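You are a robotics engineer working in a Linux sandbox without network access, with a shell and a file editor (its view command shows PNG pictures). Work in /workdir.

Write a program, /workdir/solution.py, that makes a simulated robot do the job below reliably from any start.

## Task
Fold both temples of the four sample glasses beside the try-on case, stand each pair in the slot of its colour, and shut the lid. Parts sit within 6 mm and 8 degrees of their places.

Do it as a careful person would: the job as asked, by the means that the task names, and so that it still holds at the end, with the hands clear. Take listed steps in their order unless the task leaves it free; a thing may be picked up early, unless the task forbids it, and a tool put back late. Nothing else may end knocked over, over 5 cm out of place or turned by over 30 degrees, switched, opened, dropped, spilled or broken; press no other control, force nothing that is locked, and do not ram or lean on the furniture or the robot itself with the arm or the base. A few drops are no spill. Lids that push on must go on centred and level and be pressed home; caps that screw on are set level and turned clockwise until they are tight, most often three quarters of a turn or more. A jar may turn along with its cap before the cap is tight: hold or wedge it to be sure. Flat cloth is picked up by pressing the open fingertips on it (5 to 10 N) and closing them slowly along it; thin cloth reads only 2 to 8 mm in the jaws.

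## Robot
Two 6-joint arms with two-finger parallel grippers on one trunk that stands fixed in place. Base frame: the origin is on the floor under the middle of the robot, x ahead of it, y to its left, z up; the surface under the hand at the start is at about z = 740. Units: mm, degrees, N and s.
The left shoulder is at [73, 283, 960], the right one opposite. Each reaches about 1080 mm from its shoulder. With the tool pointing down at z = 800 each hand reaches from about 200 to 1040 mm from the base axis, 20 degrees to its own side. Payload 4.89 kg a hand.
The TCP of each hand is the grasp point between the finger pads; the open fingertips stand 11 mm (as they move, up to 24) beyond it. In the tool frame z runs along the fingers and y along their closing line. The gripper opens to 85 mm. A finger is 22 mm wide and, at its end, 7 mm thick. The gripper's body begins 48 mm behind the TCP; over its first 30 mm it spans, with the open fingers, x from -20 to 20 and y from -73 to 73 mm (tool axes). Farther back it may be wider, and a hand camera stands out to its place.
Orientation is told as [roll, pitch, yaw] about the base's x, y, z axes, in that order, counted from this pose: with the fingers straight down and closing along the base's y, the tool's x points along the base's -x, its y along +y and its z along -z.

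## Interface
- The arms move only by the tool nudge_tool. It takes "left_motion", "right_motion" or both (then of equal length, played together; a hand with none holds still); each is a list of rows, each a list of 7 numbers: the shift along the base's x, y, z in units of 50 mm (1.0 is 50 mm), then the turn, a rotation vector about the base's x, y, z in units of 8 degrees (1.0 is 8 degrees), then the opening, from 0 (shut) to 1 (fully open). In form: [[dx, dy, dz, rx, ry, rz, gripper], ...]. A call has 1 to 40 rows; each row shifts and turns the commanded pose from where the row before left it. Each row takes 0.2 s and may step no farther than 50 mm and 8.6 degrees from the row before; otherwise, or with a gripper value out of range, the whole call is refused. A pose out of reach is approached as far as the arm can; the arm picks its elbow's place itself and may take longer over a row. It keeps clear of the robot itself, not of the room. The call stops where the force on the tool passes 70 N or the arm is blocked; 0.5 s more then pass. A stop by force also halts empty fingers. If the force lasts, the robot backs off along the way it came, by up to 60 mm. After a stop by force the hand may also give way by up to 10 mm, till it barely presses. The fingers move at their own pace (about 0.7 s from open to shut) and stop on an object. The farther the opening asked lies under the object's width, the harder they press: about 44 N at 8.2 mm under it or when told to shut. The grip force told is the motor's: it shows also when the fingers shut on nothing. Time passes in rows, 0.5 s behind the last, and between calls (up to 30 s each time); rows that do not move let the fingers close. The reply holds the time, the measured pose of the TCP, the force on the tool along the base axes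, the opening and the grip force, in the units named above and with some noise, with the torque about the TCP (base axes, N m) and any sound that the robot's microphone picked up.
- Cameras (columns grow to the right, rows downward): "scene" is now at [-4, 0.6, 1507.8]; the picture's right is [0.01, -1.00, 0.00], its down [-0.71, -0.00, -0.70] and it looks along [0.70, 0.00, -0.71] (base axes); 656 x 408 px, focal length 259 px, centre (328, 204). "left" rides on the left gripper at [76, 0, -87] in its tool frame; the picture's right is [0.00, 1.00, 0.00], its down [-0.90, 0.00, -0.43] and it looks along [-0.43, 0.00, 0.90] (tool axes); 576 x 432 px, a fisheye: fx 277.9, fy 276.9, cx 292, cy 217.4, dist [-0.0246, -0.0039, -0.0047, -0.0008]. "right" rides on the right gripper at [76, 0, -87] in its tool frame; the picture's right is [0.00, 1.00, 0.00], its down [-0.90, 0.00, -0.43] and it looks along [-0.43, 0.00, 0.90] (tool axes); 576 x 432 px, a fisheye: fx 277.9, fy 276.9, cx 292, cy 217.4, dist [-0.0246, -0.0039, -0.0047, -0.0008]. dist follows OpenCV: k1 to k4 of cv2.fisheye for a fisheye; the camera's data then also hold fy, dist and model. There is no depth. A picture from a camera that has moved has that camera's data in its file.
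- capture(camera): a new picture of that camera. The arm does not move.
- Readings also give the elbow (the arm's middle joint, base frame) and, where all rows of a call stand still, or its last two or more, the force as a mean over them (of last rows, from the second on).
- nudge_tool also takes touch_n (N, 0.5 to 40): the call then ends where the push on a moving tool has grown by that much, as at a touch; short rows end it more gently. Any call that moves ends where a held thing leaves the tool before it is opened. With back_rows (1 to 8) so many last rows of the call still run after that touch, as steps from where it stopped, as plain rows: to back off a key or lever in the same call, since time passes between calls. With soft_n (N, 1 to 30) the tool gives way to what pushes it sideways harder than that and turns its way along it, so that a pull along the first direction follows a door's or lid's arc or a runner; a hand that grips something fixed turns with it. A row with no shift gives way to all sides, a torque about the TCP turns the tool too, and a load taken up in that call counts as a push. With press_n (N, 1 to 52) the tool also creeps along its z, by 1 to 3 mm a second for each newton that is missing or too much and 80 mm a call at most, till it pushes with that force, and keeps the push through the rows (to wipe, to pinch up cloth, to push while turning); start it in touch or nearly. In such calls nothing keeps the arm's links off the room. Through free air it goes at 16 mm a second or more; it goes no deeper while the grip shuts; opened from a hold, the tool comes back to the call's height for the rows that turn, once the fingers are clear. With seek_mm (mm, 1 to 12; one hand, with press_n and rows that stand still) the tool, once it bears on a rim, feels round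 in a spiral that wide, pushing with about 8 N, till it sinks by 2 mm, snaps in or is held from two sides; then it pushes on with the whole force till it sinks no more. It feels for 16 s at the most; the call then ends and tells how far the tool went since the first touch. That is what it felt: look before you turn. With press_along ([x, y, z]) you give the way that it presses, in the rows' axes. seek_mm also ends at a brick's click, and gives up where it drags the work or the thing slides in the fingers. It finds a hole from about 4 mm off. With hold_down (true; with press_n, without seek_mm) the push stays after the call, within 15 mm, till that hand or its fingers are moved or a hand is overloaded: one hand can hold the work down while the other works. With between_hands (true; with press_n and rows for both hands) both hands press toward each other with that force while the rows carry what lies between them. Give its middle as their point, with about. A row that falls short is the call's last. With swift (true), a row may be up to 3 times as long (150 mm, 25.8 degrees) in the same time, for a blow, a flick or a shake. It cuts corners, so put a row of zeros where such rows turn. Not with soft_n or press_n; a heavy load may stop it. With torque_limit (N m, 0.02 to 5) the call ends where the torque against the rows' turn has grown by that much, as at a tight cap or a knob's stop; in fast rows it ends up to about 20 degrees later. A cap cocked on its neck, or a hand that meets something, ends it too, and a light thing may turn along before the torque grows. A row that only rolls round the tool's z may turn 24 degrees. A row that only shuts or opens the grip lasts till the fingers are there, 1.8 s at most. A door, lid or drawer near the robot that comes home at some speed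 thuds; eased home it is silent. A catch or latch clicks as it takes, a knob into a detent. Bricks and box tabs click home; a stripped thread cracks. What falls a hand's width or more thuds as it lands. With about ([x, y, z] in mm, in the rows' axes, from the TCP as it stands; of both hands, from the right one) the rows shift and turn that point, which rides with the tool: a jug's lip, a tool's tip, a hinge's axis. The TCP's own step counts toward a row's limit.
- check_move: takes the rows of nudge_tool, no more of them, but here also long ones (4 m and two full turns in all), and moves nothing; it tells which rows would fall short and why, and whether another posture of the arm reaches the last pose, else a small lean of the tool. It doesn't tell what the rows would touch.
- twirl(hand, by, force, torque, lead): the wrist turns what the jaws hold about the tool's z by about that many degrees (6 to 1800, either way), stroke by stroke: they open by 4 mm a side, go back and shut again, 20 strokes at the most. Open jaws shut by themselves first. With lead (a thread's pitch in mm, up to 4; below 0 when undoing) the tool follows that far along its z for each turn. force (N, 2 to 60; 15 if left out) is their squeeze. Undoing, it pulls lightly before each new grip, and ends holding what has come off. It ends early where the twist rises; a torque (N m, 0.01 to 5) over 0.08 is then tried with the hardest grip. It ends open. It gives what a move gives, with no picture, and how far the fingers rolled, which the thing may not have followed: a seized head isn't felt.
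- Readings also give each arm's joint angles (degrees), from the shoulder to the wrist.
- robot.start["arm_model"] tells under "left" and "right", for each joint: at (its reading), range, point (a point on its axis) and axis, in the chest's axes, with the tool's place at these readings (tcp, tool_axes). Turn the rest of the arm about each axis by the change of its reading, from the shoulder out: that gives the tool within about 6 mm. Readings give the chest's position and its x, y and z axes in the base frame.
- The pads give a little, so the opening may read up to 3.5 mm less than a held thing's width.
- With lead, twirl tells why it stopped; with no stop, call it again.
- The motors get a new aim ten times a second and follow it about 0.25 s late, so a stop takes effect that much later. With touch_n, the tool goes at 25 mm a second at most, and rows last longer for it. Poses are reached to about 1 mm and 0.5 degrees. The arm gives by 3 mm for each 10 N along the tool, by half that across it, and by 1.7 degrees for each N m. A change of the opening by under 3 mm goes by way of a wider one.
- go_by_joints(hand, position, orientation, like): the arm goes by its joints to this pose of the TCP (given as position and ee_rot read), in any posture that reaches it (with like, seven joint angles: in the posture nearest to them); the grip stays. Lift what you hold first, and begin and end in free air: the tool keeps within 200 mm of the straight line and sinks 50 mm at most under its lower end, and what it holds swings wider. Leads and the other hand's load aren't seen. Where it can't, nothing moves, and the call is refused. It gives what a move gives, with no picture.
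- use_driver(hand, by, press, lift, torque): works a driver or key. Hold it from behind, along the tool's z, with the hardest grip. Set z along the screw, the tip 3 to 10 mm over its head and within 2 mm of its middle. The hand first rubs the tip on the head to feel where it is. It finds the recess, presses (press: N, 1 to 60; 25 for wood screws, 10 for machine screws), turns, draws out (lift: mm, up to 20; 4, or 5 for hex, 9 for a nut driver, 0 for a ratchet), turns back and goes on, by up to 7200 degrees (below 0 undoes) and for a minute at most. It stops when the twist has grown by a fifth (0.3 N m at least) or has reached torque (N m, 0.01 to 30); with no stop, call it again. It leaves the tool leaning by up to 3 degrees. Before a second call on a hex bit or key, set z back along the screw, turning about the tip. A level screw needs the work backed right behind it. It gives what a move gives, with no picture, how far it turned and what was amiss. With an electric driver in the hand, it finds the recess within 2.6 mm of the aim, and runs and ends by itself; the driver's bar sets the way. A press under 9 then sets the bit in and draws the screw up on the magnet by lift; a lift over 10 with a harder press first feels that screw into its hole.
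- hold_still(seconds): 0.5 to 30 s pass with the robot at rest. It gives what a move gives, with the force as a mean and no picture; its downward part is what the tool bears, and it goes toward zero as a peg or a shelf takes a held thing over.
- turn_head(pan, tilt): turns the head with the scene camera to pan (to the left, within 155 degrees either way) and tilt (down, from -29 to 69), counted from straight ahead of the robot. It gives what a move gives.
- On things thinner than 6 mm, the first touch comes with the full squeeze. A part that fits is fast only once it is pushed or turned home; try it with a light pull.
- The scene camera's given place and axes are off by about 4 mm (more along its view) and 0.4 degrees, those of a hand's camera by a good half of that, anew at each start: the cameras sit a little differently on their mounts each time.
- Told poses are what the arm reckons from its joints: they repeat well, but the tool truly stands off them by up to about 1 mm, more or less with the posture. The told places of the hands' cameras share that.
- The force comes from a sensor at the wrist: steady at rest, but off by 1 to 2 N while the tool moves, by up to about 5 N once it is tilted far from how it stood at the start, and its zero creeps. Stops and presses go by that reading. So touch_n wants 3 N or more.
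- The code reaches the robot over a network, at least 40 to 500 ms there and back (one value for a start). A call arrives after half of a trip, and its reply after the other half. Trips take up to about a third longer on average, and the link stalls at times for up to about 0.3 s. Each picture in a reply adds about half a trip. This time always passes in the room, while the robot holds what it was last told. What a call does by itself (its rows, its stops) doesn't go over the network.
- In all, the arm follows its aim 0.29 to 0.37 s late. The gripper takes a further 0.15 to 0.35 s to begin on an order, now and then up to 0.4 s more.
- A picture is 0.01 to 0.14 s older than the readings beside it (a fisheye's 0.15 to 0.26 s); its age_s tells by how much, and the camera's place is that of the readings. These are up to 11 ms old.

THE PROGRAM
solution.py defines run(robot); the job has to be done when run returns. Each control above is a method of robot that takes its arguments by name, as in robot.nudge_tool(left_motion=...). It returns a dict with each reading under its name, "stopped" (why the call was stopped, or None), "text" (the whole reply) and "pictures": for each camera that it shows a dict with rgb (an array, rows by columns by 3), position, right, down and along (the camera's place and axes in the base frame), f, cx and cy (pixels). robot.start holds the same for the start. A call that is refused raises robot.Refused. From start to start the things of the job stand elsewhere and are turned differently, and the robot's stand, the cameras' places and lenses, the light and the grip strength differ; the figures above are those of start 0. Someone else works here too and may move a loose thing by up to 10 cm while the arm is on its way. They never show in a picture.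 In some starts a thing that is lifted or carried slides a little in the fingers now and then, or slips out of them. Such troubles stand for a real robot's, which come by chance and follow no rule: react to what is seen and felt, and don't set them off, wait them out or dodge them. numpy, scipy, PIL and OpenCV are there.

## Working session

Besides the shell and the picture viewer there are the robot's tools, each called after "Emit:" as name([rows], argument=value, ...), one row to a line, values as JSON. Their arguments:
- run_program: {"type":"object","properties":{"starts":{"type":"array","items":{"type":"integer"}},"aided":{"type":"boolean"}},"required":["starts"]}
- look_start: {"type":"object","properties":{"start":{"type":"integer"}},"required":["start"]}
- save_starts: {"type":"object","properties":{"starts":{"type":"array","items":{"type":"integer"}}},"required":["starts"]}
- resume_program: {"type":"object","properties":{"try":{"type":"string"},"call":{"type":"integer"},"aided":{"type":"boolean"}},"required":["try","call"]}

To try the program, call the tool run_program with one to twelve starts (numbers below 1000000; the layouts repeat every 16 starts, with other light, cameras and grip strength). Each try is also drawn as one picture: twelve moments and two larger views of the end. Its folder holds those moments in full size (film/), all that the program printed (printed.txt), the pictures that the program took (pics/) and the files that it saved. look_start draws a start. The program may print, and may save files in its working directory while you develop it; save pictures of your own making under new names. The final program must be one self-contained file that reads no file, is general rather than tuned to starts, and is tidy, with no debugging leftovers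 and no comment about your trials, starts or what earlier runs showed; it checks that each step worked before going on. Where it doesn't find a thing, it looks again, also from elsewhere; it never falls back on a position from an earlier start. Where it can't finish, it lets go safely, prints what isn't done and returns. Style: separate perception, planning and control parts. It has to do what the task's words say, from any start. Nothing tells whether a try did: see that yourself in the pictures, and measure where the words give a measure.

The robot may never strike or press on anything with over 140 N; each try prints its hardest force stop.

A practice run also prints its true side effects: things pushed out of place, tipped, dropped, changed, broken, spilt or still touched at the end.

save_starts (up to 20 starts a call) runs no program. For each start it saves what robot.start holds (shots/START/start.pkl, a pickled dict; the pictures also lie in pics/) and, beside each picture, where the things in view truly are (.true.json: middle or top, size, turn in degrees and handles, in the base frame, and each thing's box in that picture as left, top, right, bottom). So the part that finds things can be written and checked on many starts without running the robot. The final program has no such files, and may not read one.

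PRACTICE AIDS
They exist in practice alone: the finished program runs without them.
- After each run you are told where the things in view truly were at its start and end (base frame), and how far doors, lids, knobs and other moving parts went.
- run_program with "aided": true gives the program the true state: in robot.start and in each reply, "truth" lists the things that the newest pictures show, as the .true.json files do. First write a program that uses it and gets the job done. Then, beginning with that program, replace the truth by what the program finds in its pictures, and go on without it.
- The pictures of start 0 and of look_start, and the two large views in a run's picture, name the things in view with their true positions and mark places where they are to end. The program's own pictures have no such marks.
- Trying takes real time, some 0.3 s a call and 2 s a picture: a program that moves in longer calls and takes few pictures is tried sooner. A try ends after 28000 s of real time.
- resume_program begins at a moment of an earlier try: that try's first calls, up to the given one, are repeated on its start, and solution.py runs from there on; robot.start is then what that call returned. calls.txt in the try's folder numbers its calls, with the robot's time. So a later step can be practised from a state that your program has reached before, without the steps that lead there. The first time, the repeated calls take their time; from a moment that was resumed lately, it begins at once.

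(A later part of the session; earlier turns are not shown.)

Emit:
run_program(starts=[1,4,7,8], aided=true)

```text
start 1: the program ran to its end; ended at 572 s after 221 calls; force stops 0; side effects: none; picture: runs/011_start1/film.png
truly, at the start (base frame, mm): try-on case middle [680.0, 58.0, 753.0], turned -73.0 degrees; sample glasses middle [831.0, -146.0, 758.0], turned -155.0 degrees; sample glasses middle [591.0, 273.0, 758.0], turned -35.0 degrees; sample glasses middle [606.0, -160.0, 758.0], turned -163.0 degrees; sample glasses middle [862.0, 206.0, 758.0], turned 0.0 degrees; yellow right temple middle [689.0, 291.0, 747.0], turned to -0.0 degrees (shut 0.0, open 89.0); purple left temple middle [792.0, 278.0, 747.0], turned to 0.0 degrees (shut 0.0, open 89.0); try-on case lid middle [816.0, 99.0, 842.0], turned to 112.0 degrees (shut 0.0, open 112.0); yellow left temple middle [574.0, 371.0, 747.0], turned to -0.0 degrees (shut 0.0, open 89.0); teal right temple middle [561.0, -250.0, 747.0], turned to 0.0 degrees (shut 0.0, open 89.0); purple right temple middle [932.0, 278.0, 747.0], turned to 0.0 degrees (shut 0.0, open 89.0); eye shade middle [747.0, 500.0, 747.0], turned -90.0 degrees; teal left temple middle [694.0, -208.0, 747.0], turned to 0.0 degrees (shut 0.0, open 89.0); thumb nut middle [577.0, 485.0, 747.0], turned -90.0 degrees; eyepiece middle [752.0, 575.0, 756.0], turned -90.0 degrees; telescope bridge middle [614.0, 565.0, 753.0], turned -90.0 degrees
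truly, at the end (base frame, mm): try-on case middle [680.0, 58.0, 753.0], turned -73.0 degrees; try-on case lid middle [679.0, 57.0, 787.0], turned to -0.0 degrees (shut 0.0, open 112.0); edging block middle [563.0, -400.0, 756.0], turned -90.0 degrees; tinted blank middle [578.0, -477.0, 764.0], turned -55.0 degrees; edging block middle [608.0, -400.0, 756.0], turned -90.0 degrees; edging block middle [653.0, -400.0, 756.0], turned -90.0 degrees; tinted blank middle [663.0, -477.0, 764.0], turned -115.0 degrees; job ticket middle [695.0, -412.0, 773.0], turned -90.0 degrees; blank board middle [673.0, -443.0, 750.0], turned -90.0 degrees; tinted blank middle [748.0, -477.0, 764.0], turned -30.0 degrees; job ticket middle [765.0, -412.0, 773.0], turned -90.0 degrees; job ticket middle [800.0, -412.0, 773.0], turned -90.0 degrees
truly, parts that move: yellow right temple turns from 0 (shut) to 89 (open) degrees: -0 at the start, -0 to 85.2 on the way, 85.2 at the end; purple left temple turns from 0 (shut) to 89 (open) degrees: 0 at the start, 0 to 89 on the way, 89 at the end; try-on case lid turns from 0 (shut) to 112 (open) degrees: 112 at the start, -0 to 112 on the way, -0 at the end; yellow left temple turns from 0 (shut) to 89 (open) degrees: -0 at the start, -0 to 89 on the way, 89 at the end; teal right temple turns from 0 (shut) to 89 (open) degrees: 0 at the start, 0 to 85.2 on the way, 85.2 at the end; purple right temple turns from 0 (shut) to 89 (open) degrees: 0 at the start, 0 to 85.2 on the way, 85.2 at the end; teal left temple turns from 0 (shut) to 89 (open) degrees: 0 at the start, 0 to 89 on the way, 89 at the end; red right temple turns from 0 (shut) to 89 (open) degrees: 0 at the start, 0 to 85.2 on the way, 85.2 at the end

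start 4: the program ran to its end; ended at 836 s after 330 calls; force stops 0; side effects: none; picture: runs/011_start4/film.png
truly, at the start (base frame, mm): try-on case middle [607.0, -76.0, 753.0], turned -88.0 degrees; sample glasses middle [840.0, -143.0, 758.0], turned 149.0 degrees; sample glasses middle [551.0, 120.0, 758.0], turned -16.0 degrees; sample glasses middle [597.0, -258.0, 758.0], turned 158.0 degrees; sample glasses middle [809.0, 12.0, 758.0], turned -50.0 degrees; yellow right temple middle [638.0, 169.0, 747.0], turned to 0.0 degrees (shut 0.0, open 89.0); teal left temple middle [635.0, -351.0, 747.0], turned to 0.0 degrees (shut 0.0, open 89.0); job ticket middle [715.0, -512.0, 773.0], turned -90.0 degrees; yellow left temple middle [503.0, 208.0, 747.0], turned to 0.0 degrees (shut 0.0, open 89.0); job ticket middle [750.0, -512.0, 773.0], turned -90.0 degrees; job ticket middle [645.0, -512.0, 773.0], turned -90.0 degrees; try-on case lid middle [750.0, -72.0, 842.0], turned to 112.0 degrees (shut 0.0, open 112.0); red right temple middle [744.0, -169.0, 747.0], turned to 0.0 degrees (shut 0.0, open 89.0); red left temple middle [864.0, -240.0, 747.0], turned to 0.0 degrees (shut 0.0, open 89.0); edging block middle [603.0, -500.0, 756.0], turned -90.0 degrees; purple left temple middle [818.0, 112.0, 747.0], turned to -0.0 degrees (shut 0.0, open 89.0)
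truly, at the end (base frame, mm): try-on case middle [607.0, -75.0, 753.0], turned -88.0 degrees; sample glasses middle [817.0, -222.0, 758.0], turned 166.0 degrees; sample glasses middle [606.0, -58.0, 763.0], turned 1.0 degrees; sample glasses middle [606.0, -105.0, 763.0], turned 1.0 degrees; sample glasses middle [767.0, 33.0, 758.0], turned -73.0 degrees; red right temple middle [733.0, -274.0, 747.0], turned to 1.1 degrees (shut 0.0, open 89.0); yellow left temple middle [603.0, -43.0, 752.0], turned to 85.2 degrees (shut 0.0, open 89.0); yellow right temple middle [608.0, -47.0, 752.0], turned to 89.0 degrees (shut 0.0, open 89.0); edging block middle [558.0, -500.0, 756.0], turned -90.0 degrees; edging block middle [603.0, -500.0, 756.0], turned -90.0 degrees; try-on case lid middle [750.0, -72.0, 842.0], turned to 112.0 degrees (shut 0.0, open 112.0); job ticket middle [645.0, -512.0, 773.0], turned -90.0 degrees; teal right temple middle [608.0, -94.0, 752.0], turned to 89.0 degrees (shut 0.0, open 89.0); edging block middle [513.0, -500.0, 756.0], turned -90.0 degrees; teal left temple middle [603.0, -90.0, 752.0], turned to 85.2 degrees (shut 0.0, open 89.0); job ticket middle [715.0, -512.0, 773.0], turned -90.0 degrees
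truly, parts that move: yellow right temple turns from 0 (shut) to 89 (open) degrees: 0 at the start, 0 to 89 on the way, 89 at the end; teal left temple turns from 0 (shut) to 89 (open) degrees: 0 at the start, 0 to 85.2 on the way, 85.2 at the end; yellow left temple turns from 0 (shut) to 89 (open) degrees: 0 at the start, 0 to 85.2 on the way, 85.2 at the end; try-on case lid turns from 0 (shut) to 112 (open) degrees: 112 at the start, 112 to 112 on the way, 112 at the end; red right temple turns from 0 (shut) to 89 (open) degrees: 0 at the start, 0 to 1.1 on the way, 1.1 at the end; red left temple turns from 0 (shut) to 89 (open) degrees: 0 at the start, 0 to 1.2 on the way, 1.1 at the end; purple left temple turns from 0 (shut) to 89 (open) degrees: -0 at the start, -0 to 6.6 on the way, 6.6 at the end; purple right temple turns from 0 (shut) to 89 (open) degrees: -0 at the start, -0 to -0 on the way, 0 at the end

start 7: the program ran to its end; ended at 1769 s after 751 calls; force stops 0; side effects: none; picture: runs/011_start7/film.png
truly, at the start (base frame, mm): try-on case middle [694.0, -10.0, 753.0], turned -93.0 degrees; sample glasses middle [907.0, -95.0, 758.0], turned 157.0 degrees; sample glasses middle [626.0, 168.0, 758.0], turned -1.0 degrees; sample glasses middle [681.0, -231.0, 758.0], turned -130.0 degrees; sample glasses middle [900.0, 155.0, 758.0], turned -8.0 degrees; teal right temple middle [691.0, -330.0, 747.0], turned to -0.0 degrees (shut 0.0, open 89.0); yellow left temple middle [557.0, 241.0, 747.0], turned to 0.0 degrees (shut 0.0, open 89.0); edging block middle [608.0, -450.0, 756.0], turned -90.0 degrees; edging block middle [563.0, -450.0, 756.0], turned -90.0 degrees; job ticket middle [695.0, -462.0, 773.0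], turned -90.0 degrees; edging block middle [653.0, -450.0, 756.0], turned -90.0 degrees; thumb nut middle [577.0, 435.0, 747.0], turned -90.0 degrees; yellow right temple middle [697.0, 238.0, 747.0], turned to 0.0 degrees (shut 0.0, open 89.0); job ticket middle [765.0, -462.0, 773.0], turned -90.0 degrees; tinted blank middle [578.0, -527.0, 764.0], turned -55.0 degrees; blank board middle [673.0, -493.0, 750.0], turned -90.0 degrees
truly, at the end (base frame, mm): try-on case middle [694.0, -10.0, 753.0], turned -93.0 degrees; sample glasses middle [907.0, -95.0, 758.0], turned 157.0 degrees; sample glasses middle [699.0, 18.0, 763.0], turned 177.0 degrees; sample glasses middle [697.0, -29.0, 763.0], turned 178.0 degrees; sample glasses middle [670.0, -199.0, 758.0], turned 91.0 degrees; purple left temple middle [655.0, -201.0, 747.0], turned to 85.2 degrees (shut 0.0, open 89.0); purple right temple middle [659.0, -197.0, 747.0], turned to 89.0 degrees (shut 0.0, open 89.0); teal right temple middle [694.0, -44.0, 752.0], turned to 85.2 degrees (shut 0.0, open 89.0); red right temple middle [815.0, -134.0, 747.0], turned to 0.0 degrees (shut 0.0, open 89.0); teal left temple middle [698.0, -40.0, 752.0], turned to 89.0 degrees (shut 0.0, open 89.0); try-on case lid middle [836.0, -18.0, 842.0], turned to 112.0 degrees (shut 0.0, open 112.0); yellow right temple middle [697.0, 8.0, 752.0], turned to 89.0 degrees (shut 0.0, open 89.0); job ticket middle [695.0, -462.0, 773.0], turned -90.0 degrees; yellow left temple middle [701.0, 3.0, 752.0], turned to 85.2 degrees (shut 0.0, open 89.0); edging block middle [653.0, -450.0, 756.0], turned -90.0 degrees; edging block middle [608.0, -450.0, 756.0], turned -90.0 degrees
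truly, parts that move: teal right temple turns from 0 (shut) to 89 (open) degrees: -0 at the start, -0 to 85.2 on the way, 85.2 at the end; yellow left temple turns from 0 (shut) to 89 (open) degrees: 0 at the start, 0 to 85.2 on the way, 85.2 at the end; yellow right temple turns from 0 (shut) to 89 (open) degrees: 0 at the start, 0 to 89 on the way, 89 at the end; purple left temple turns from 0 (shut) to 89 (open) degrees: 0 at the start, 0 to 85.2 on the way, 85.2 at the end; try-on case lid turns from 0 (shut) to 112 (open) degrees: 112 at the start, 112 to 112 on the way, 112 at the end; purple right temple turns from 0 (shut) to 89 (open) degrees: 0 at the start, 0 to 89 on the way, 89 at the end; teal left temple turns from 0 (shut) to 89 (open) degrees: -0 at the start, -0 to 89 on the way, 89 at the end; red right temple turns from 0 (shut) to 89 (open) degrees: 0 at the start, 0 to 0 on the way, 0 at the end
Trying again: the yellow pair doesn't go into its slot.
Trying again: the teal pair doesn't go into its slot.
Trying again: the teal pair doesn't go into its slot.
Trying again: the teal pair doesn't go into its slot.
Trying again: the teal pair doesn't go into its slot.
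Trying again: the teal pair doesn't go into its slot.
Trying again: the teal pair doesn't go into its slot.
Trying again: the purple pair doesn't go into its slot.
Trying again: the purple pair doesn't go into its slot.
Trying again: the purple pair doesn't go into its slot.
Trying again: the purple pair doesn't go into its slot.
Trying again: the purple pair doesn't go into its slot.

start 8: the program ran to its end; ended at 533 s after 200 calls; force stops 0; side effects: none; picture: runs/011_start8/film.png
truly, at the start (base frame, mm): try-on case middle [670.0, 56.0, 753.0], turned -63.0 degrees; sample glasses middle [846.0, -125.0, 758.0], turned 170.0 degrees; sample glasses middle [578.0, 261.0, 758.0], turned 33.0 degrees; sample glasses middle [688.0, -183.0, 758.0], turned 174.0 degrees; sample glasses middle [731.0, 281.0, 758.0], turned 9.0 degrees; teal right temple middle [611.0, -246.0, 747.0], turned to 0.1 degrees (shut 0.0, open 89.0); teal left temple middle [750.0, -262.0, 747.0], turned to -0.0 degrees (shut 0.0, open 89.0); red right temple middle [765.0, -183.0, 747.0], turned to 0.4 degrees (shut 0.0, open 89.0); job ticket middle [645.0, -412.0, 773.0], turned -90.0 degrees; edging block middle [603.0, -400.0, 756.0], turned -90.0 degrees; job ticket middle [715.0, -412.0, 773.0], turned -90.0 degrees; edging block middle [558.0, -400.0, 756.0], turned -90.0 degrees; yellow left temple middle [481.0, 283.0, 747.0], turned to 0.0 degrees (shut 0.0, open 89.0); job ticket middle [750.0, -412.0, 773.0], turned -90.0 degrees; yellow right temple middle [598.0, 359.0, 747.0], turned to 0.0 degrees (shut 0.0, open 89.0); edging block middle [513.0, -400.0, 756.0], turned -90.0 degrees
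truly, at the end (base frame, mm): try-on case middle [670.0, 56.0, 753.0], turned -63.0 degrees; try-on case lid middle [669.0, 55.0, 787.0], turned to -0.0 degrees (shut 0.0, open 112.0); tinted blank middle [528.0, -477.0, 764.0], turned -55.0 degrees; edging block middle [513.0, -400.0, 756.0], turned -90.0 degrees; edging block middle [558.0, -400.0, 756.0], turned -90.0 degrees; edging block middle [603.0, -400.0, 756.0], turned -90.0 degrees; tinted blank middle [613.0, -477.0, 764.0], turned -115.0 degrees; job ticket middle [645.0, -412.0, 773.0], turned -90.0 degrees; blank board middle [623.0, -443.0, 750.0], turned -90.0 degrees; tinted blank middle [698.0, -477.0, 764.0], turned -30.0 degrees; job ticket middle [715.0, -412.0, 773.0], turned -90.0 degrees; job ticket middle [750.0, -412.0, 773.0], turned -90.0 degrees
truly, parts that move: teal right temple turns from 0 (shut) to 89 (open) degrees: 0.1 at the start, 0.1 to 85.2 on the way, 85.2 at the end; teal left temple turns from 0 (shut) to 89 (open) degrees: -0 at the start, -0 to 89 on the way, 89 at the end; red right temple turns from 0 (shut) to 89 (open) degrees: 0.4 at the start, 0.4 to 89 on the way, 89 at the end; yellow left temple turns from 0 (shut) to 89 (open) degrees: 0 at the start, 0 to 89 on the way, 89 at the end; yellow right temple turns from 0 (shut) to 89 (open) degrees: 0 at the start, 0 to 85.2 on the way, 85.2 at the end; try-on case lid turns from 0 (shut) to 112 (open) degrees: 112 at the start, -0 to 112 on the way, -0 at the end; purple right temple turns from 0 (shut) to 89 (open) degrees: 0 at the start, 0 to 89 on the way, 89 at the end; purple left temple turns from 0 (shut) to 89 (open) degrees: 0 at the start, 0 to 85.2 on the way, 85.2 at the end
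```

```bash
cd /workdir && wc -l src/*.py dev/*.py && cat build.sh
```

```text
  218 src/00_head.py
  388 src/10_perception.py
  456 src/20_planning.py
   70 src/30_control.py
  270 src/40_job.py
   28 dev/an.py
   48 dev/base.py
   39 dev/cam.py
   81 dev/log.py
 1598 total
#!/bin/bash
cd /workdir; cat src/*.py > solution.py
[ "$1" = dev ] && cat dev/log.py >> solution.py
[ -n "$2" ] && cat "$2" >> solution.py
python3 -m py_compile solution.py && wc -l solution.py
```

```bash
cd /workdir && cat src/00_head.py src/10_perception.py
```

```text
"""Fold four pairs of glasses, stand each in the slot of its colour and shut the case.

One hand takes a pair by a rim and holds it just over the table while the shut fingers of
the other hand push the temples in. The first hand then lowers the pair into its slot.

Parts: shapes, perception, planning, control and the job. Lengths are in mm, angles in
degrees, and a pose is a 4 x 4 matrix in the robot's base frame unless it is said otherwise.
"""
import heapq
import itertools
from dataclasses import dataclass, replace
from functools import cached_property
from typing import NamedTuple

import cv2
import numpy as np
from scipy.spatial import cKDTree
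from scipy.spatial.distance import cdist
from scipy.spatial.transform import Rotation

HANDS = ("left", "right")
OUTWARD = {"left": 1, "right": -1}
OTHER = {"left": "right", "right": "left"}
TABLE_Z = 740.0


# ======================================================================================
# Shapes
# ======================================================================================

def shift(x=0.0, y=0.0, z=0.0):
    pose = np.eye(4)
    pose[:3, 3] = x, y, z
    return pose


def turn(x=0.0, y=0.0, z=0.0):
    """The turn by a rotation vector."""
    pose = np.eye(4)
    pose[:3, :3] = cv2.Rodrigues(np.radians([x, y, z]))[0]
    return pose


def apply(pose, points):
    return np.asarray(points, float) @ pose[:3, :3].T + pose[:3, 3]


def inverse(pose):
    return np.linalg.inv(pose)


def yaw_of(pose):
    return float(np.degrees(np.arctan2(pose[1, 0], pose[0, 0])))


def lean_of(pose):
    return float(np.degrees(np.arccos(np.clip(pose[2, 2], -1, 1))))


def wrap(angle):
    return (angle + 180.0) % 360.0 - 180.0


def on_table(x, y, yaw, height=0.0):
    return shift(x, y, TABLE_Z + height) @ turn(z=yaw)


def rotation_between(start, end):
    return Rotation.from_matrix(end[:3, :3] @ start[:3, :3].T).as_rotvec(degrees=True)


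def gap_between(start, end):
    """How far apart two poses are: the distance and the angle."""
    return np.linalg.norm(end[:3, 3] - start[:3, 3]), np.linalg.norm(rotation_between(start, end))


def blend(start, end, shares):
    """Poses on the straight way between two poses."""
    shares = np.asarray(shares, float)[:, None]
    poses = np.tile(np.eye(4), (len(shares), 1, 1))
    turns = Rotation.from_rotvec(shares * rotation_between(start, end), degrees=True)
    poses[:, :3, :3] = turns.as_matrix() @ start[:3, :3]
    poses[:, :3, 3] = start[:3, 3] + shares * (end[:3, 3] - start[:3, 3])
    return poses


def polyline(corners, step):
    """Evenly spaced points along a line through the corners."""
    corners = np.asarray(corners, float)
    way = np.r_[0, np.cumsum(np.linalg.norm(np.diff(corners, axis=0), axis=1))]
    at = np.linspace(0, way[-1], max(2, int(round(way[-1] / step)) + 1))
    return np.stack([np.interp(at, way, column) for column in corners.T], axis=1)


@dataclass(frozen=True)
class Box:
    pose: np.ndarray
    low: tuple
    high: tuple

    def corners(self):
        return apply(self.pose, list(itertools.product(*zip(self.low, self.high))))


class Table(NamedTuple):
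    """The edges of the bare part of the table."""
    front: float
    back: float
    right: float
    left: float


# The hand. A tool that points straight down, with its camera toward the robot:
TOOL_DOWN = np.diag([-1.0, 1.0, -1.0, 1.0])
FULL_OPENING = 85.0
FINGERTIP = 24.0                        # beyond the TCP, with the fingers nearly shut
FINGER_HALF_WIDTH, FINGER_THICKNESS = 11.0, 7.5
CAMERA_IN_TOOL = (76.0, 0.0, -87.0)


def pointing(heading, tilt):
    """The tool with its camera behind it, tilted so that it points toward the heading."""
    return turn(z=heading) @ turn(y=-tilt) @ TOOL_DOWN


def fingertips_at(point, heading, tilt):
    return shift(*point) @ pointing(heading, tilt) @ shift(z=-FINGERTIP)


# A pair of glasses stands on its brow. Its frame lies under the middle of the front, with
# x along the front, y toward the temples and z up. A side is the sign of x.
SIDES = (-1, 1)
HINGE = (67.0, 6.5)
RIM_OUTLINE = [(16, 2.2), (60, 2.2), (63.5, 7), (63, 24), (61, 30), (57, 33.3), (51, 34.5),
               (26, 34.5), (20, 33.3), (15.5, 29), (13.3, 22), (11.5, 10), (12.5, 5), (16, 2.2)]
TEMPLE_LINE = [(3.5, 0, 5), (5.5, 30, 4.6), (6.2, 60, 3.8), (5.4, 84, 3), (3, 104, 2.8),
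               (0.5, 116, 6), (-4.5, 141, 18)]        # outward of, behind and over the hinge
TEMPLE_OUTSIDE = 7.0                    # its outer face halfway along, outward of the hinge
LENS_SLOPE = 5.7
FOLDED, FOLDED_OVER = 89.0, 85.2        # a temple that lies on the front; one that lies on the other


def front_depth(x):
    """The y of the curved front at x."""
    return -6.0 + 0.125 * np.maximum(np.abs(x) - 8, 0)


def front_wires(step):
    outlines = [[(side * x, z) for x, z in outline] for side in SIDES
                for outline in (RIM_OUTLINE, [(0, 4.5), (11, 4.5)], [(63.5, 5), (70, 5)])]
    lines = [polyline(outline, step) for outline in outlines]
    return [np.c_[line[:, 0], front_depth(line[:, 0]), line[:, 1]] for line in lines]


def hinge_frame(side, fold):
    """A temple's frame within its pair: x outward, y along the temple."""
    return shift(side * HINGE[0], HINGE[1]) @ turn(z=side * fold) @ np.diag([side, 1.0, 1.0, 1.0])


@dataclass(frozen=True)
class Pair:
    colour: str
    pose: np.ndarray
    folds: tuple = (0.0, 0.0)           # of the temples, in the order of SIDES

    def fold_of(self, side):
        return self.folds[SIDES.index(side)]

    def folded(self, side, fold):
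        return replace(self, folds=tuple(fold if each == side else self.fold_of(each) for each in SIDES))

    def wires(self, step):
        """The middle lines of all its parts, within the pair."""
        temple = polyline(TEMPLE_LINE, step)
        return front_wires(step) + [apply(hinge_frame(side, fold), temple)
                                    for side, fold in zip(SIDES, self.folds)]

    def points(self, step):
        return apply(self.pose, np.vstack(self.wires(step)))

    def boxes(self):
        hinges = [self.pose @ hinge_frame(side, fold) for side, fold in zip(SIDES, self.folds)]
        return ([Box(self.pose, (-71, -8, 0), (71, 4, 37))]
                + [Box(hinge, (0, 0, 0), (8, 112, 9)) for hinge in hinges]
                + [Box(hinge, (-6, 112, 0), (3, 143, 21)) for hinge in hinges])


# The case's frame lies on the table under its middle, with x along the slots toward the hinge.
SLOT_Y = {"red": 72.0, "yellow": 24.0, "teal": -24.0, "purple": -72.0}
COLOURS = tuple(SLOT_Y)
SLOT_HALF = (80.0, 18.0)
SLOT_FLOOR = 4.5
CASE_HALF = (88.0, 98.0)
CASE_HEIGHT = 26.0
LABEL_HALF_WIDTH = 15.5
LID_LENGTH, LID_THICKNESS, LID_OPEN = 177.0, 25.0, 112.0
FOLDED_MIDDLE = 6.5                     # the y of the middle of a folded pair


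def lid_frame(case, angle):
    """At the hinge, with the lid along -x and its outside toward z."""
    return case @ shift(CASE_HALF[0] + 1, 0, CASE_HEIGHT) @ turn(y=angle)


def tray_box(case):
    return Box(case, (-CASE_HALF[0], -CASE_HALF[1], 0), (*CASE_HALF, CASE_HEIGHT))


def lid_box(case, angle=LID_OPEN):
    return Box(lid_frame(case, angle), (-LID_LENGTH - 6, -CASE_HALF[1], 0),
               (0, CASE_HALF[1], LID_THICKNESS))


def seat_in(case, colour, reverse):
    """Where a folded pair stands in its slot, facing one way or the other."""
    return (case @ shift(0, SLOT_Y[colour], SLOT_FLOOR) @ turn(z=180.0 * reverse)
            @ shift(y=-FOLDED_MIDDLE))


# ======================================================================================
# Perception
# ======================================================================================

TABLE_COLOUR = np.array([1.11, 1.0, 0.835])     # red, green and blue in neutral light
BURNT_OUT = 247


@dataclass(frozen=True)
class Calibration:
    offset: tuple = (0.0, 0.0, 0.0)     # of the camera from its told place, in its own axes
    gains: tuple = (1.0, 1.0, 1.0)      # that undo its colour cast


class View:
    """A picture with the model of its camera."""

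    def __init__(self, picture, calibration=Calibration()):
        self.picture = picture
        self.axes = np.array([picture[axis] for axis in ("right", "down", "along")], float)
        self.position = np.array(picture["position"], float) + calibration.offset @ self.axes
        self.focal = np.array([picture["f"], picture.get("fy", picture["f"])])
        self.centre = np.array([picture["cx"], picture["cy"]])
        self.rgb = picture["rgb"].astype(np.float32) * np.float32(calibration.gains)
        red, green = self.rgb[..., 0], self.rgb[..., 1]
        np.maximum(red, TABLE_COLOUR[0] * green, out=red, where=picture["rgb"][..., 0] > BURNT_OUT)

    def project(self, points):
        local = (np.asarray(points, float) - self.position) @ self.axes.T
        across = np.linalg.norm(local[..., :2], axis=-1) + 1e-9
        angle = np.minimum(np.arctan2(across, local[..., 2]), 1.35)
        if self.picture.get("model") == "fisheye":
            radius = angle * np.polyval([*self.picture["dist"][::-1], 1.0], angle ** 2)
        else:
            radius = np.tan(angle)
        return local[..., :2] * (radius / across)[..., None] * self.focal + self.centre

    def sees(self, points):
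        pixels = self.project(points)
        inside = (pixels > 2).all(-1) & (pixels < np.array(self.rgb.shape[1::-1]) - 3).all(-1)
        if self.picture.get("model") == "fisheye":
            inside &= np.linalg.norm(pixels - self.centre, axis=-1) < 1.02 * self.focal[0]
        return inside

    def sample(self, image, points):
        return sample(image, self.project(points))

    def outline(self, box):
        """The pixels that a box covers."""
        corners = box.corners()
        edges = [polyline(corners[[i, i | bit]], 15) for i in range(8) for bit in (1, 2, 4)
                 if not i & bit]
        mask = np.zeros(self.rgb.shape[:2], np.uint8)
        hull = cv2.convexHull(self.project(np.vstack(edges)).round().astype(np.int32))
        return cv2.fillConvexPoly(mask, hull, 1).astype(bool)

    @cached_property
    def smooth(self):
        return cv2.GaussianBlur(self.rgb, (0, 0), 0.7)

    @cached_property
    def brightness(self):
        return self.smooth.max(axis=2)

    @cached_property
    def hues(self):
        """Red against green and green against blue."""
        red, green, blue = cv2.split(self.smooth)
        level = (red + green + blue) / 3 + 20
        return (red - green) / level, (green - blue) / level

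    @cached_property
    def colours(self):
        """For each colour, from 0 to 1, how plainly each pixel shows it."""
        a, b = self.hues
        strength = {"red": np.minimum(a - 0.7 * b - 0.06, 0.6 * a + 2.0 * b),
                    "yellow": np.minimum.reduce([0.7 * b - 0.13, b - 1.1 * a, 2 * a + 0.1]),
                    "teal": np.minimum(-a + 0.35 * b - 0.05, -1.3 * a - 0.9 * np.abs(b - 0.03) + 0.05),
                    "purple": np.minimum(-b + 0.3 * a - 0.02, 2 * a + 0.02)}
        return {colour: np.clip((value - 0.03) / 0.12, 0, 1) for colour, value in strength.items()}

    @cached_property
    def bare_table(self):
        a, b = self.hues
        return ((np.abs(a - 0.095) < 0.05) & (np.abs(b - 0.15) < 0.06)
                & (self.brightness > 50)).astype(np.float32)


def sample(image, pixels):
    grid = pixels.reshape(-1, pixels.shape[-2], 2).astype(np.float32)
    values = cv2.remap(image, grid[..., 0], grid[..., 1], cv2.INTER_LINEAR)
    return values.reshape(pixels.shape[:-1] + image.shape[2:])


def robust_step(errors, values, spread, scale, weights=1.0):
    """One Gauss-Newton step on errors(values); the values are held to 0 by their spread."""
    now = errors(values)
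    jacobian = np.stack([(errors(values + 0.05 * unit) - now) / 0.05 for unit in np.eye(len(values))], 1)
    weights = weights / (1 + (now / scale) ** 2) ** 2
    prior = 1 / np.asarray(spread, float) ** 2
    normal = jacobian.T @ (jacobian * weights[:, None]) + np.diag(prior)
    return values - np.linalg.solve(normal, jacobian.T @ (weights * now) + prior * values)


def edge_samples(edges, step):
    """Points on edges (start, end, a direction to the bright side), each with two neighbours."""
    rows = []
    for start, end, bright in edges:
        points = polyline([start, end], step)
        along = (points[-1] - points[0]) / np.linalg.norm(points[-1] - points[0])
        rows.append(np.stack([points, points + along, points + bright], axis=1))
    return np.vstack(rows)


def fit_edges(brightness, project, spread, reaches):
    """Fit the values with which project(values) puts edge samples on dark-to-bright edges.

    Returns them and, for each sample, whether it lies on an edge.
    """
    image = np.log(brightness + 15)
    values = np.zeros(len(spread))
    for reach in reaches:
        at, along, bright = np.moveaxis(project(values), 1, 0)
        normal = (along - at)[:, ::-1] * [1, -1]
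        normal *= (np.sign(((bright - at) * normal).sum(1)) / np.linalg.norm(normal, axis=1))[:, None]
        offsets = np.arange(-reach - 1, reach + 1.01, 0.25)
        profiles = sample(brightness, at[:, None] + offsets[:, None] * normal[:, None])
        rise = profiles[:, 8:] - profiles[:, :-8]
        best = rise.argmax(1)
        found = at + offsets[4:-4][best, None] * normal
        clear = sample(image, found + 2 * normal) - sample(image, found - 2 * normal) > 0.15

        def errors(trial):
            return ((project(trial)[:, 0] - found) * normal).sum(1)

        for _ in range(4):
            values = robust_step(errors, values, spread, max(1.0, reach / 3), clear)
    return values, clear & (np.abs(errors(values)) < 1.5)


def camera_offset(pictures, tool, opening):
    """Find where a hand's camera sits from the outlines of its own open fingers.

    The pictures have different backgrounds; the last one was taken with the tool at `tool`.
    """
    view = View(pictures[-1])
    brightness = np.max([View(picture).brightness for picture in pictures], axis=0)
    near, tip, edges = FINGER_HALF_WIDTH, 10.0, []
    for side in SIDES:
        inner, outer = side * opening / 2, side * (opening / 2 + FINGER_THICKNESS)
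        edges += [((near, inner + side * 1.5, tip), (near, outer - side * 1.5, tip), (0, 0, 1)),
                  ((near, outer, tip - 2), (near, outer, tip - 9), (0, side, 0)),
                  ((near - 3, inner, tip), (4 - near, inner, tip), (0, -side, 0)),
                  ((-near, inner, tip - 5), (-near, inner, tip - 25), (0, -side, 0))]
    samples = apply(tool, edge_samples(edges, 0.7))
    offset, on_edge = fit_edges(brightness, lambda values: view.project(samples - values @ view.axes),
                                (3, 3, 3), (20, 10, 5, 3, 2))
    return tuple(offset) if on_edge.mean() > 0.6 else None


def colour_gains(views, case):
    """The gains that give the table beside the case its own colour."""
    ring = apply(case, [(x, side * y, 0) for x in range(-80, 161, 8) for y in range(120, 240, 8)
                        for side in SIDES])
    pixels = np.vstack([view.sample(view.smooth, ring)[view.sees(ring)] for view in views])
    level = pixels.max(1)
    pixels = pixels[(level >= 0.6 * np.percentile(level, 80)) & (level < BURNT_OUT - 4) & (pixels.min(1) > 1)]
    if len(pixels) < 10:
        return Calibration.gains
    return tuple(TABLE_COLOUR / np.median(pixels / pixels[:, 1:2], axis=0))


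class Map:
    """A grid of cells over the table in front of the robot."""

    def __init__(self, cell):
        self.cell = cell
        self.xs, self.ys = np.arange(350, 1250, cell), np.arange(-650, 650, cell)

    def points(self, height):
        x, y = np.meshgrid(self.xs, self.ys, indexing="ij")
        return np.stack([x, y, np.full(x.shape, TABLE_Z + height)], axis=-1)

    def sum_at(self, layer, offsets):
        """For each cell, the mean of the layer at these offsets from it."""
        steps = np.round(np.asarray(offsets)[:, :2] / self.cell).astype(int)
        reach = np.abs(steps).max()
        kernel = np.zeros((2 * reach + 1,) * 2, np.float32)
        np.add.at(kernel, tuple((steps + reach).T), 1 / len(steps))
        return cv2.filter2D(layer, -1, kernel, borderType=cv2.BORDER_CONSTANT)

    def peak(self, scores):
        i, j = np.unravel_index(scores.argmax(), scores.shape)
        return float(scores[i, j]), self.xs[i], self.ys[j]


def measure_table(views, case):
    """Find how far the bare table goes on around the case."""
    grid = Map(5.0)
    points = grid.points(0.0)
    bare = np.max([view.sample(view.bare_table, points) * view.sees(points) for view in views], axis=0)
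    x, y = case[:2, 3]

    def stretch(places, shares, middle, sure):
        blocked = places[(shares < 0.4) & (np.abs(places - middle) > sure)]
        return blocked[blocked < middle].max(initial=places[0]), blocked[blocked > middle].min(initial=places[-1])

    beside = (np.abs(grid.ys - y) > 130) & (np.abs(grid.ys - y) < 320)
    front, back = stretch(grid.xs, bare[:, beside].mean(1), x, 120)
    right, left = stretch(grid.ys, bare[(grid.xs > front + 20) & (grid.xs < back - 220)].mean(0), y, 300)
    return Table(front, back, right, left)


def search_case(view):
    """Look all over the table for the four coloured slots; gives a rough pose or None."""
    grid = Map(4.0)
    points = grid.points(SLOT_FLOOR + 6)
    layers = {colour: view.sample(view.colours[colour], points) for colour in COLOURS}
    best = (0.0,)
    for yaw in range(-90, 91, 4):
        shares = []
        for colour, middle in SLOT_Y.items():
            floor = [(x, middle + y, 0) for x in range(-84, 85, 4) for y in (-10, -5, 0, 5, 10)]
            shares.append(grid.sum_at(layers[colour], apply(turn(z=yaw), floor)))
        best = max(best, (*grid.peak(np.sqrt(np.abs(shares)).mean(0) ** 2), yaw))
    return on_table(*best[1:]) if best[0] > 0.4 else None


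def fit_case(view, guess):
    """Fit the outline of the tray and its coloured labels; gives the pose or None."""
    (front, half), top = CASE_HALF, CASE_HEIGHT
    eye = apply(inverse(guess), view.position)
    height = 1.0 if eye[0] < -front else top
    edges = [((-front, 6 - half, height), (-front, half - 6, height), (-1, 0, 0))]
    for side in SIDES:
        height = 1.0 if side * eye[1] > half else top
        edges.append(((6 - front, side * half, height), (front - 20, side * half, height), (0, side, 0)))
    for middle in SLOT_Y.values():
        edges.append(((7 - front, middle - 12, top), (7 - front, middle + 12, top), (-1, 0, 0)))
        for side in SIDES:
            end = middle + side * LABEL_HALF_WIDTH
            edges.append(((2 - front, end, top), (6 - front, end, top), (0, -side, 0)))
    samples = edge_samples(edges, 2.5)
    samples = samples[view.sees(apply(guess, samples[:, 0]))]
    if len(samples) < 120:
        return None

    def pose(values):
        return guess @ shift(*values[:2]) @ turn(z=values[2])

    values, on_edge = fit_edges(view.brightness, lambda trial: view.project(apply(pose(trial), samples)),
                                (20, 20, 10), (18, 12, 7, 4, 3, 2))
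    lengthwise = np.abs(samples[:, 1, 0] - samples[:, 0, 0]) > 0.5
    good = min(on_edge[lengthwise].sum(), on_edge[~lengthwise].sum()) > 35
    return pose(values) if good and slots_seen(view, pose(values)) >= 3 else None


def slots_seen(view, case):
    """How many of the labels show their colour where the case's pose says."""
    labels = {colour: apply(case, [(4 - CASE_HALF[0], middle + y, CASE_HEIGHT) for y in range(-12, 13, 3)])
              for colour, middle in SLOT_Y.items()}
    return sum(view.sample(view.colours[colour], points).mean() > 0.5 for colour, points in labels.items())


class Sighting:
    """The pixels of a view that can belong to the pair of one colour."""

    def __init__(self, view, colour, case):
        self.view = view
        middle = SLOT_Y[colour]
        painted = [Box(case, (-SLOT_HALF[0] - 2, middle - SLOT_HALF[1] - 2, SLOT_FLOOR),
                       (SLOT_HALF[0] + 2, middle + SLOT_HALF[1] + 2, SLOT_FLOOR + 2)),
                   Box(case, (-CASE_HALF[0] - 3, middle - 19, CASE_HEIGHT - 1),
                       (11 - CASE_HALF[0], middle + 19, CASE_HEIGHT + 1)),
                   Box(lid_frame(case, LID_OPEN), (-85, 0.85 * middle - 25, 16), (-20, 0.85 * middle + 25, 23))]
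        alike = np.any([view.outline(box) for box in painted], axis=0)
        self.colour = view.colours[colour] * ~alike
        dark = view.brightness < 0.42 * np.percentile(view.brightness, 85)
        self.hidden = (alike | (dark & (self.colour < 0.3))).astype(np.float32)
        rows, columns = np.nonzero(self.colour > 0.1)
        self.pixels = np.c_[columns, rows].astype(float)
        self.weights = self.colour[rows, columns]

    @cached_property
    def nearby_colour(self):
        return cv2.dilate(self.colour, np.ones((3, 3), np.uint8))

    def shown(self, points):
        """For each point: whether it is in plain view, and how well its colour shows."""
        colour = self.view.sample(self.nearby_colour, points)
        plain = self.view.sees(points) & ((self.view.sample(self.hidden, points) < 0.5) | (colour > 0.5))
        return plain, np.minimum(1.5 * colour, 1) * plain


def match_of(pair, sightings):
    """The share of the pair in plain view that shows its colour, and the share in plain view."""
    points = pair.points(3.0)
    plain, colour = np.array([sighting.shown(points) for sighting in sightings], float).sum((0, 2))
    return colour / (plain + 10), plain / len(points)


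# How far a fit may take a pair from its guess: shifts, turns and the folds of the temples.
STANDING = (30, 30, 0.02, 0.02, 0.02, 20, 2, 2)
HELD = (8, 0.4, 8, 0.4, 10, 0.3, 4, 4)
ANYHOW = (20, 20, 20, 15, 15, 15, 10, 10)


def fit_pair(guess, sightings, spread, reaches=(12, 8, 6, 4, 4, 3, 3)):
    """Fit the wire model of a pair to the pixels of its colour, which lie within reach of it."""
    def model(values):
        return replace(guess, pose=guess.pose @ shift(*values[:3]) @ turn(*values[3:6]),
                       folds=tuple(guess.folds + values[6:]))

    ends = np.cumsum([len(wire) for wire in guess.wires(1.5)]) - 1
    neighbour = np.arange(ends[-1] + 1) + 1
    neighbour[ends] = ends - 1
    values = np.zeros(8)
    for reach in reaches:
        points, links, weights = model(values).points(1.5), [], []
        for sighting in sightings:
            view = sighting.view
            at = view.project(points)
            size = np.linalg.norm(points - view.position, axis=1) / view.focal[0]
            distance, index = cKDTree(at).query(sighting.pixels, distance_upper_bound=2 * reach / size.min())
            near = np.isfinite(distance)
            index, pixels = index[near], sighting.pixels[near]
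            along = at[neighbour[index]] - at[index]
            along /= np.linalg.norm(along, axis=1, keepdims=True) + 1e-9
            away = pixels - at[index]
            beyond = np.abs((away * along).sum(1)) * size[index] > 1.5
            normal = np.where(beyond[:, None], away / (distance[near, None] + 1e-9), along[:, ::-1] * [1, -1])
            links.append((view, index, pixels, normal * size[index, None]))
            weights.append(sighting.weights[near] * np.minimum(size[index], 0.7) ** 2 / 8)

        def errors(trial):
            moved = model(trial).points(1.5)
            return np.concatenate([((view.project(moved)[index] - pixels) * normal).sum(1)
                                   for view, index, pixels, normal in links])

        for _ in range(2):
            values = robust_step(errors, values, spread, 1.5 * reach, np.concatenate(weights))
    return model(values)


def search_folds(pair, sightings):
    """The pair with each temple at the angle at which the most of it shows its colour."""
    temple = polyline(TEMPLE_LINE, 3.0)

    def support(side, fold):
        points = apply(pair.pose @ hinge_frame(side, fold), temple)
        plain, colour = np.array([sighting.shown(points) for sighting in sightings], float).sum((0, 2))
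        return 2 * colour - plain - 0.03 * abs(fold - pair.fold_of(side))

    angles = np.linspace(0, FOLDED, 45)
    return replace(pair, folds=tuple(max(angles, key=lambda fold: support(side, fold)) for side in SIDES))


def search_pair(like, sightings):
    """Look all over the table for a standing pair that is folded like this one."""
    grid = Map(3.0)
    wire = np.vstack(like.wires(3.0))
    levels = {4.0: wire[wire[:, 2] < 10], 33.0: wire[wire[:, 2] > 28]}
    guesses = []
    for sighting in sightings:
        ridges = cv2.GaussianBlur(sighting.colour, (0, 0), 1.5) - cv2.GaussianBlur(sighting.colour, (0, 0), 8)
        layers = {height: sighting.view.sample(ridges, grid.points(height)) for height in levels}
        peaks = [(*grid.peak(sum(len(part) * grid.sum_at(layers[height], apply(turn(z=yaw), part))
                                 for height, part in levels.items())), yaw) for yaw in range(0, 360, 5)]
        guesses += sorted(peaks)[-2:]
    fits = [fit_pair(replace(like, pose=on_table(*guess[1:])), sightings, STANDING)
            for guess in sorted(guesses)[-5:]]
    return max(fits, key=lambda pair: score_of(pair, sightings))


def score_of(pair, sightings):
    """From 0 to 1: how surely the pair is there."""
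    shown, in_view = match_of(pair, sightings)
    return shown * min(in_view / 0.7, 1)


def locate_pair(guess, views, case):
    """Find a pair that stands on the table, at its last place or anywhere else; or give None."""
    sightings = [Sighting(view, guess.colour, case) for view in views]
    pair = fit_pair(guess, sightings, STANDING)
    if score_of(pair, sightings) < 0.75:
        pair = max(pair, search_pair(guess, sightings), key=lambda found: score_of(found, sightings))
    return pair if score_of(pair, sightings) > 0.55 else None
```

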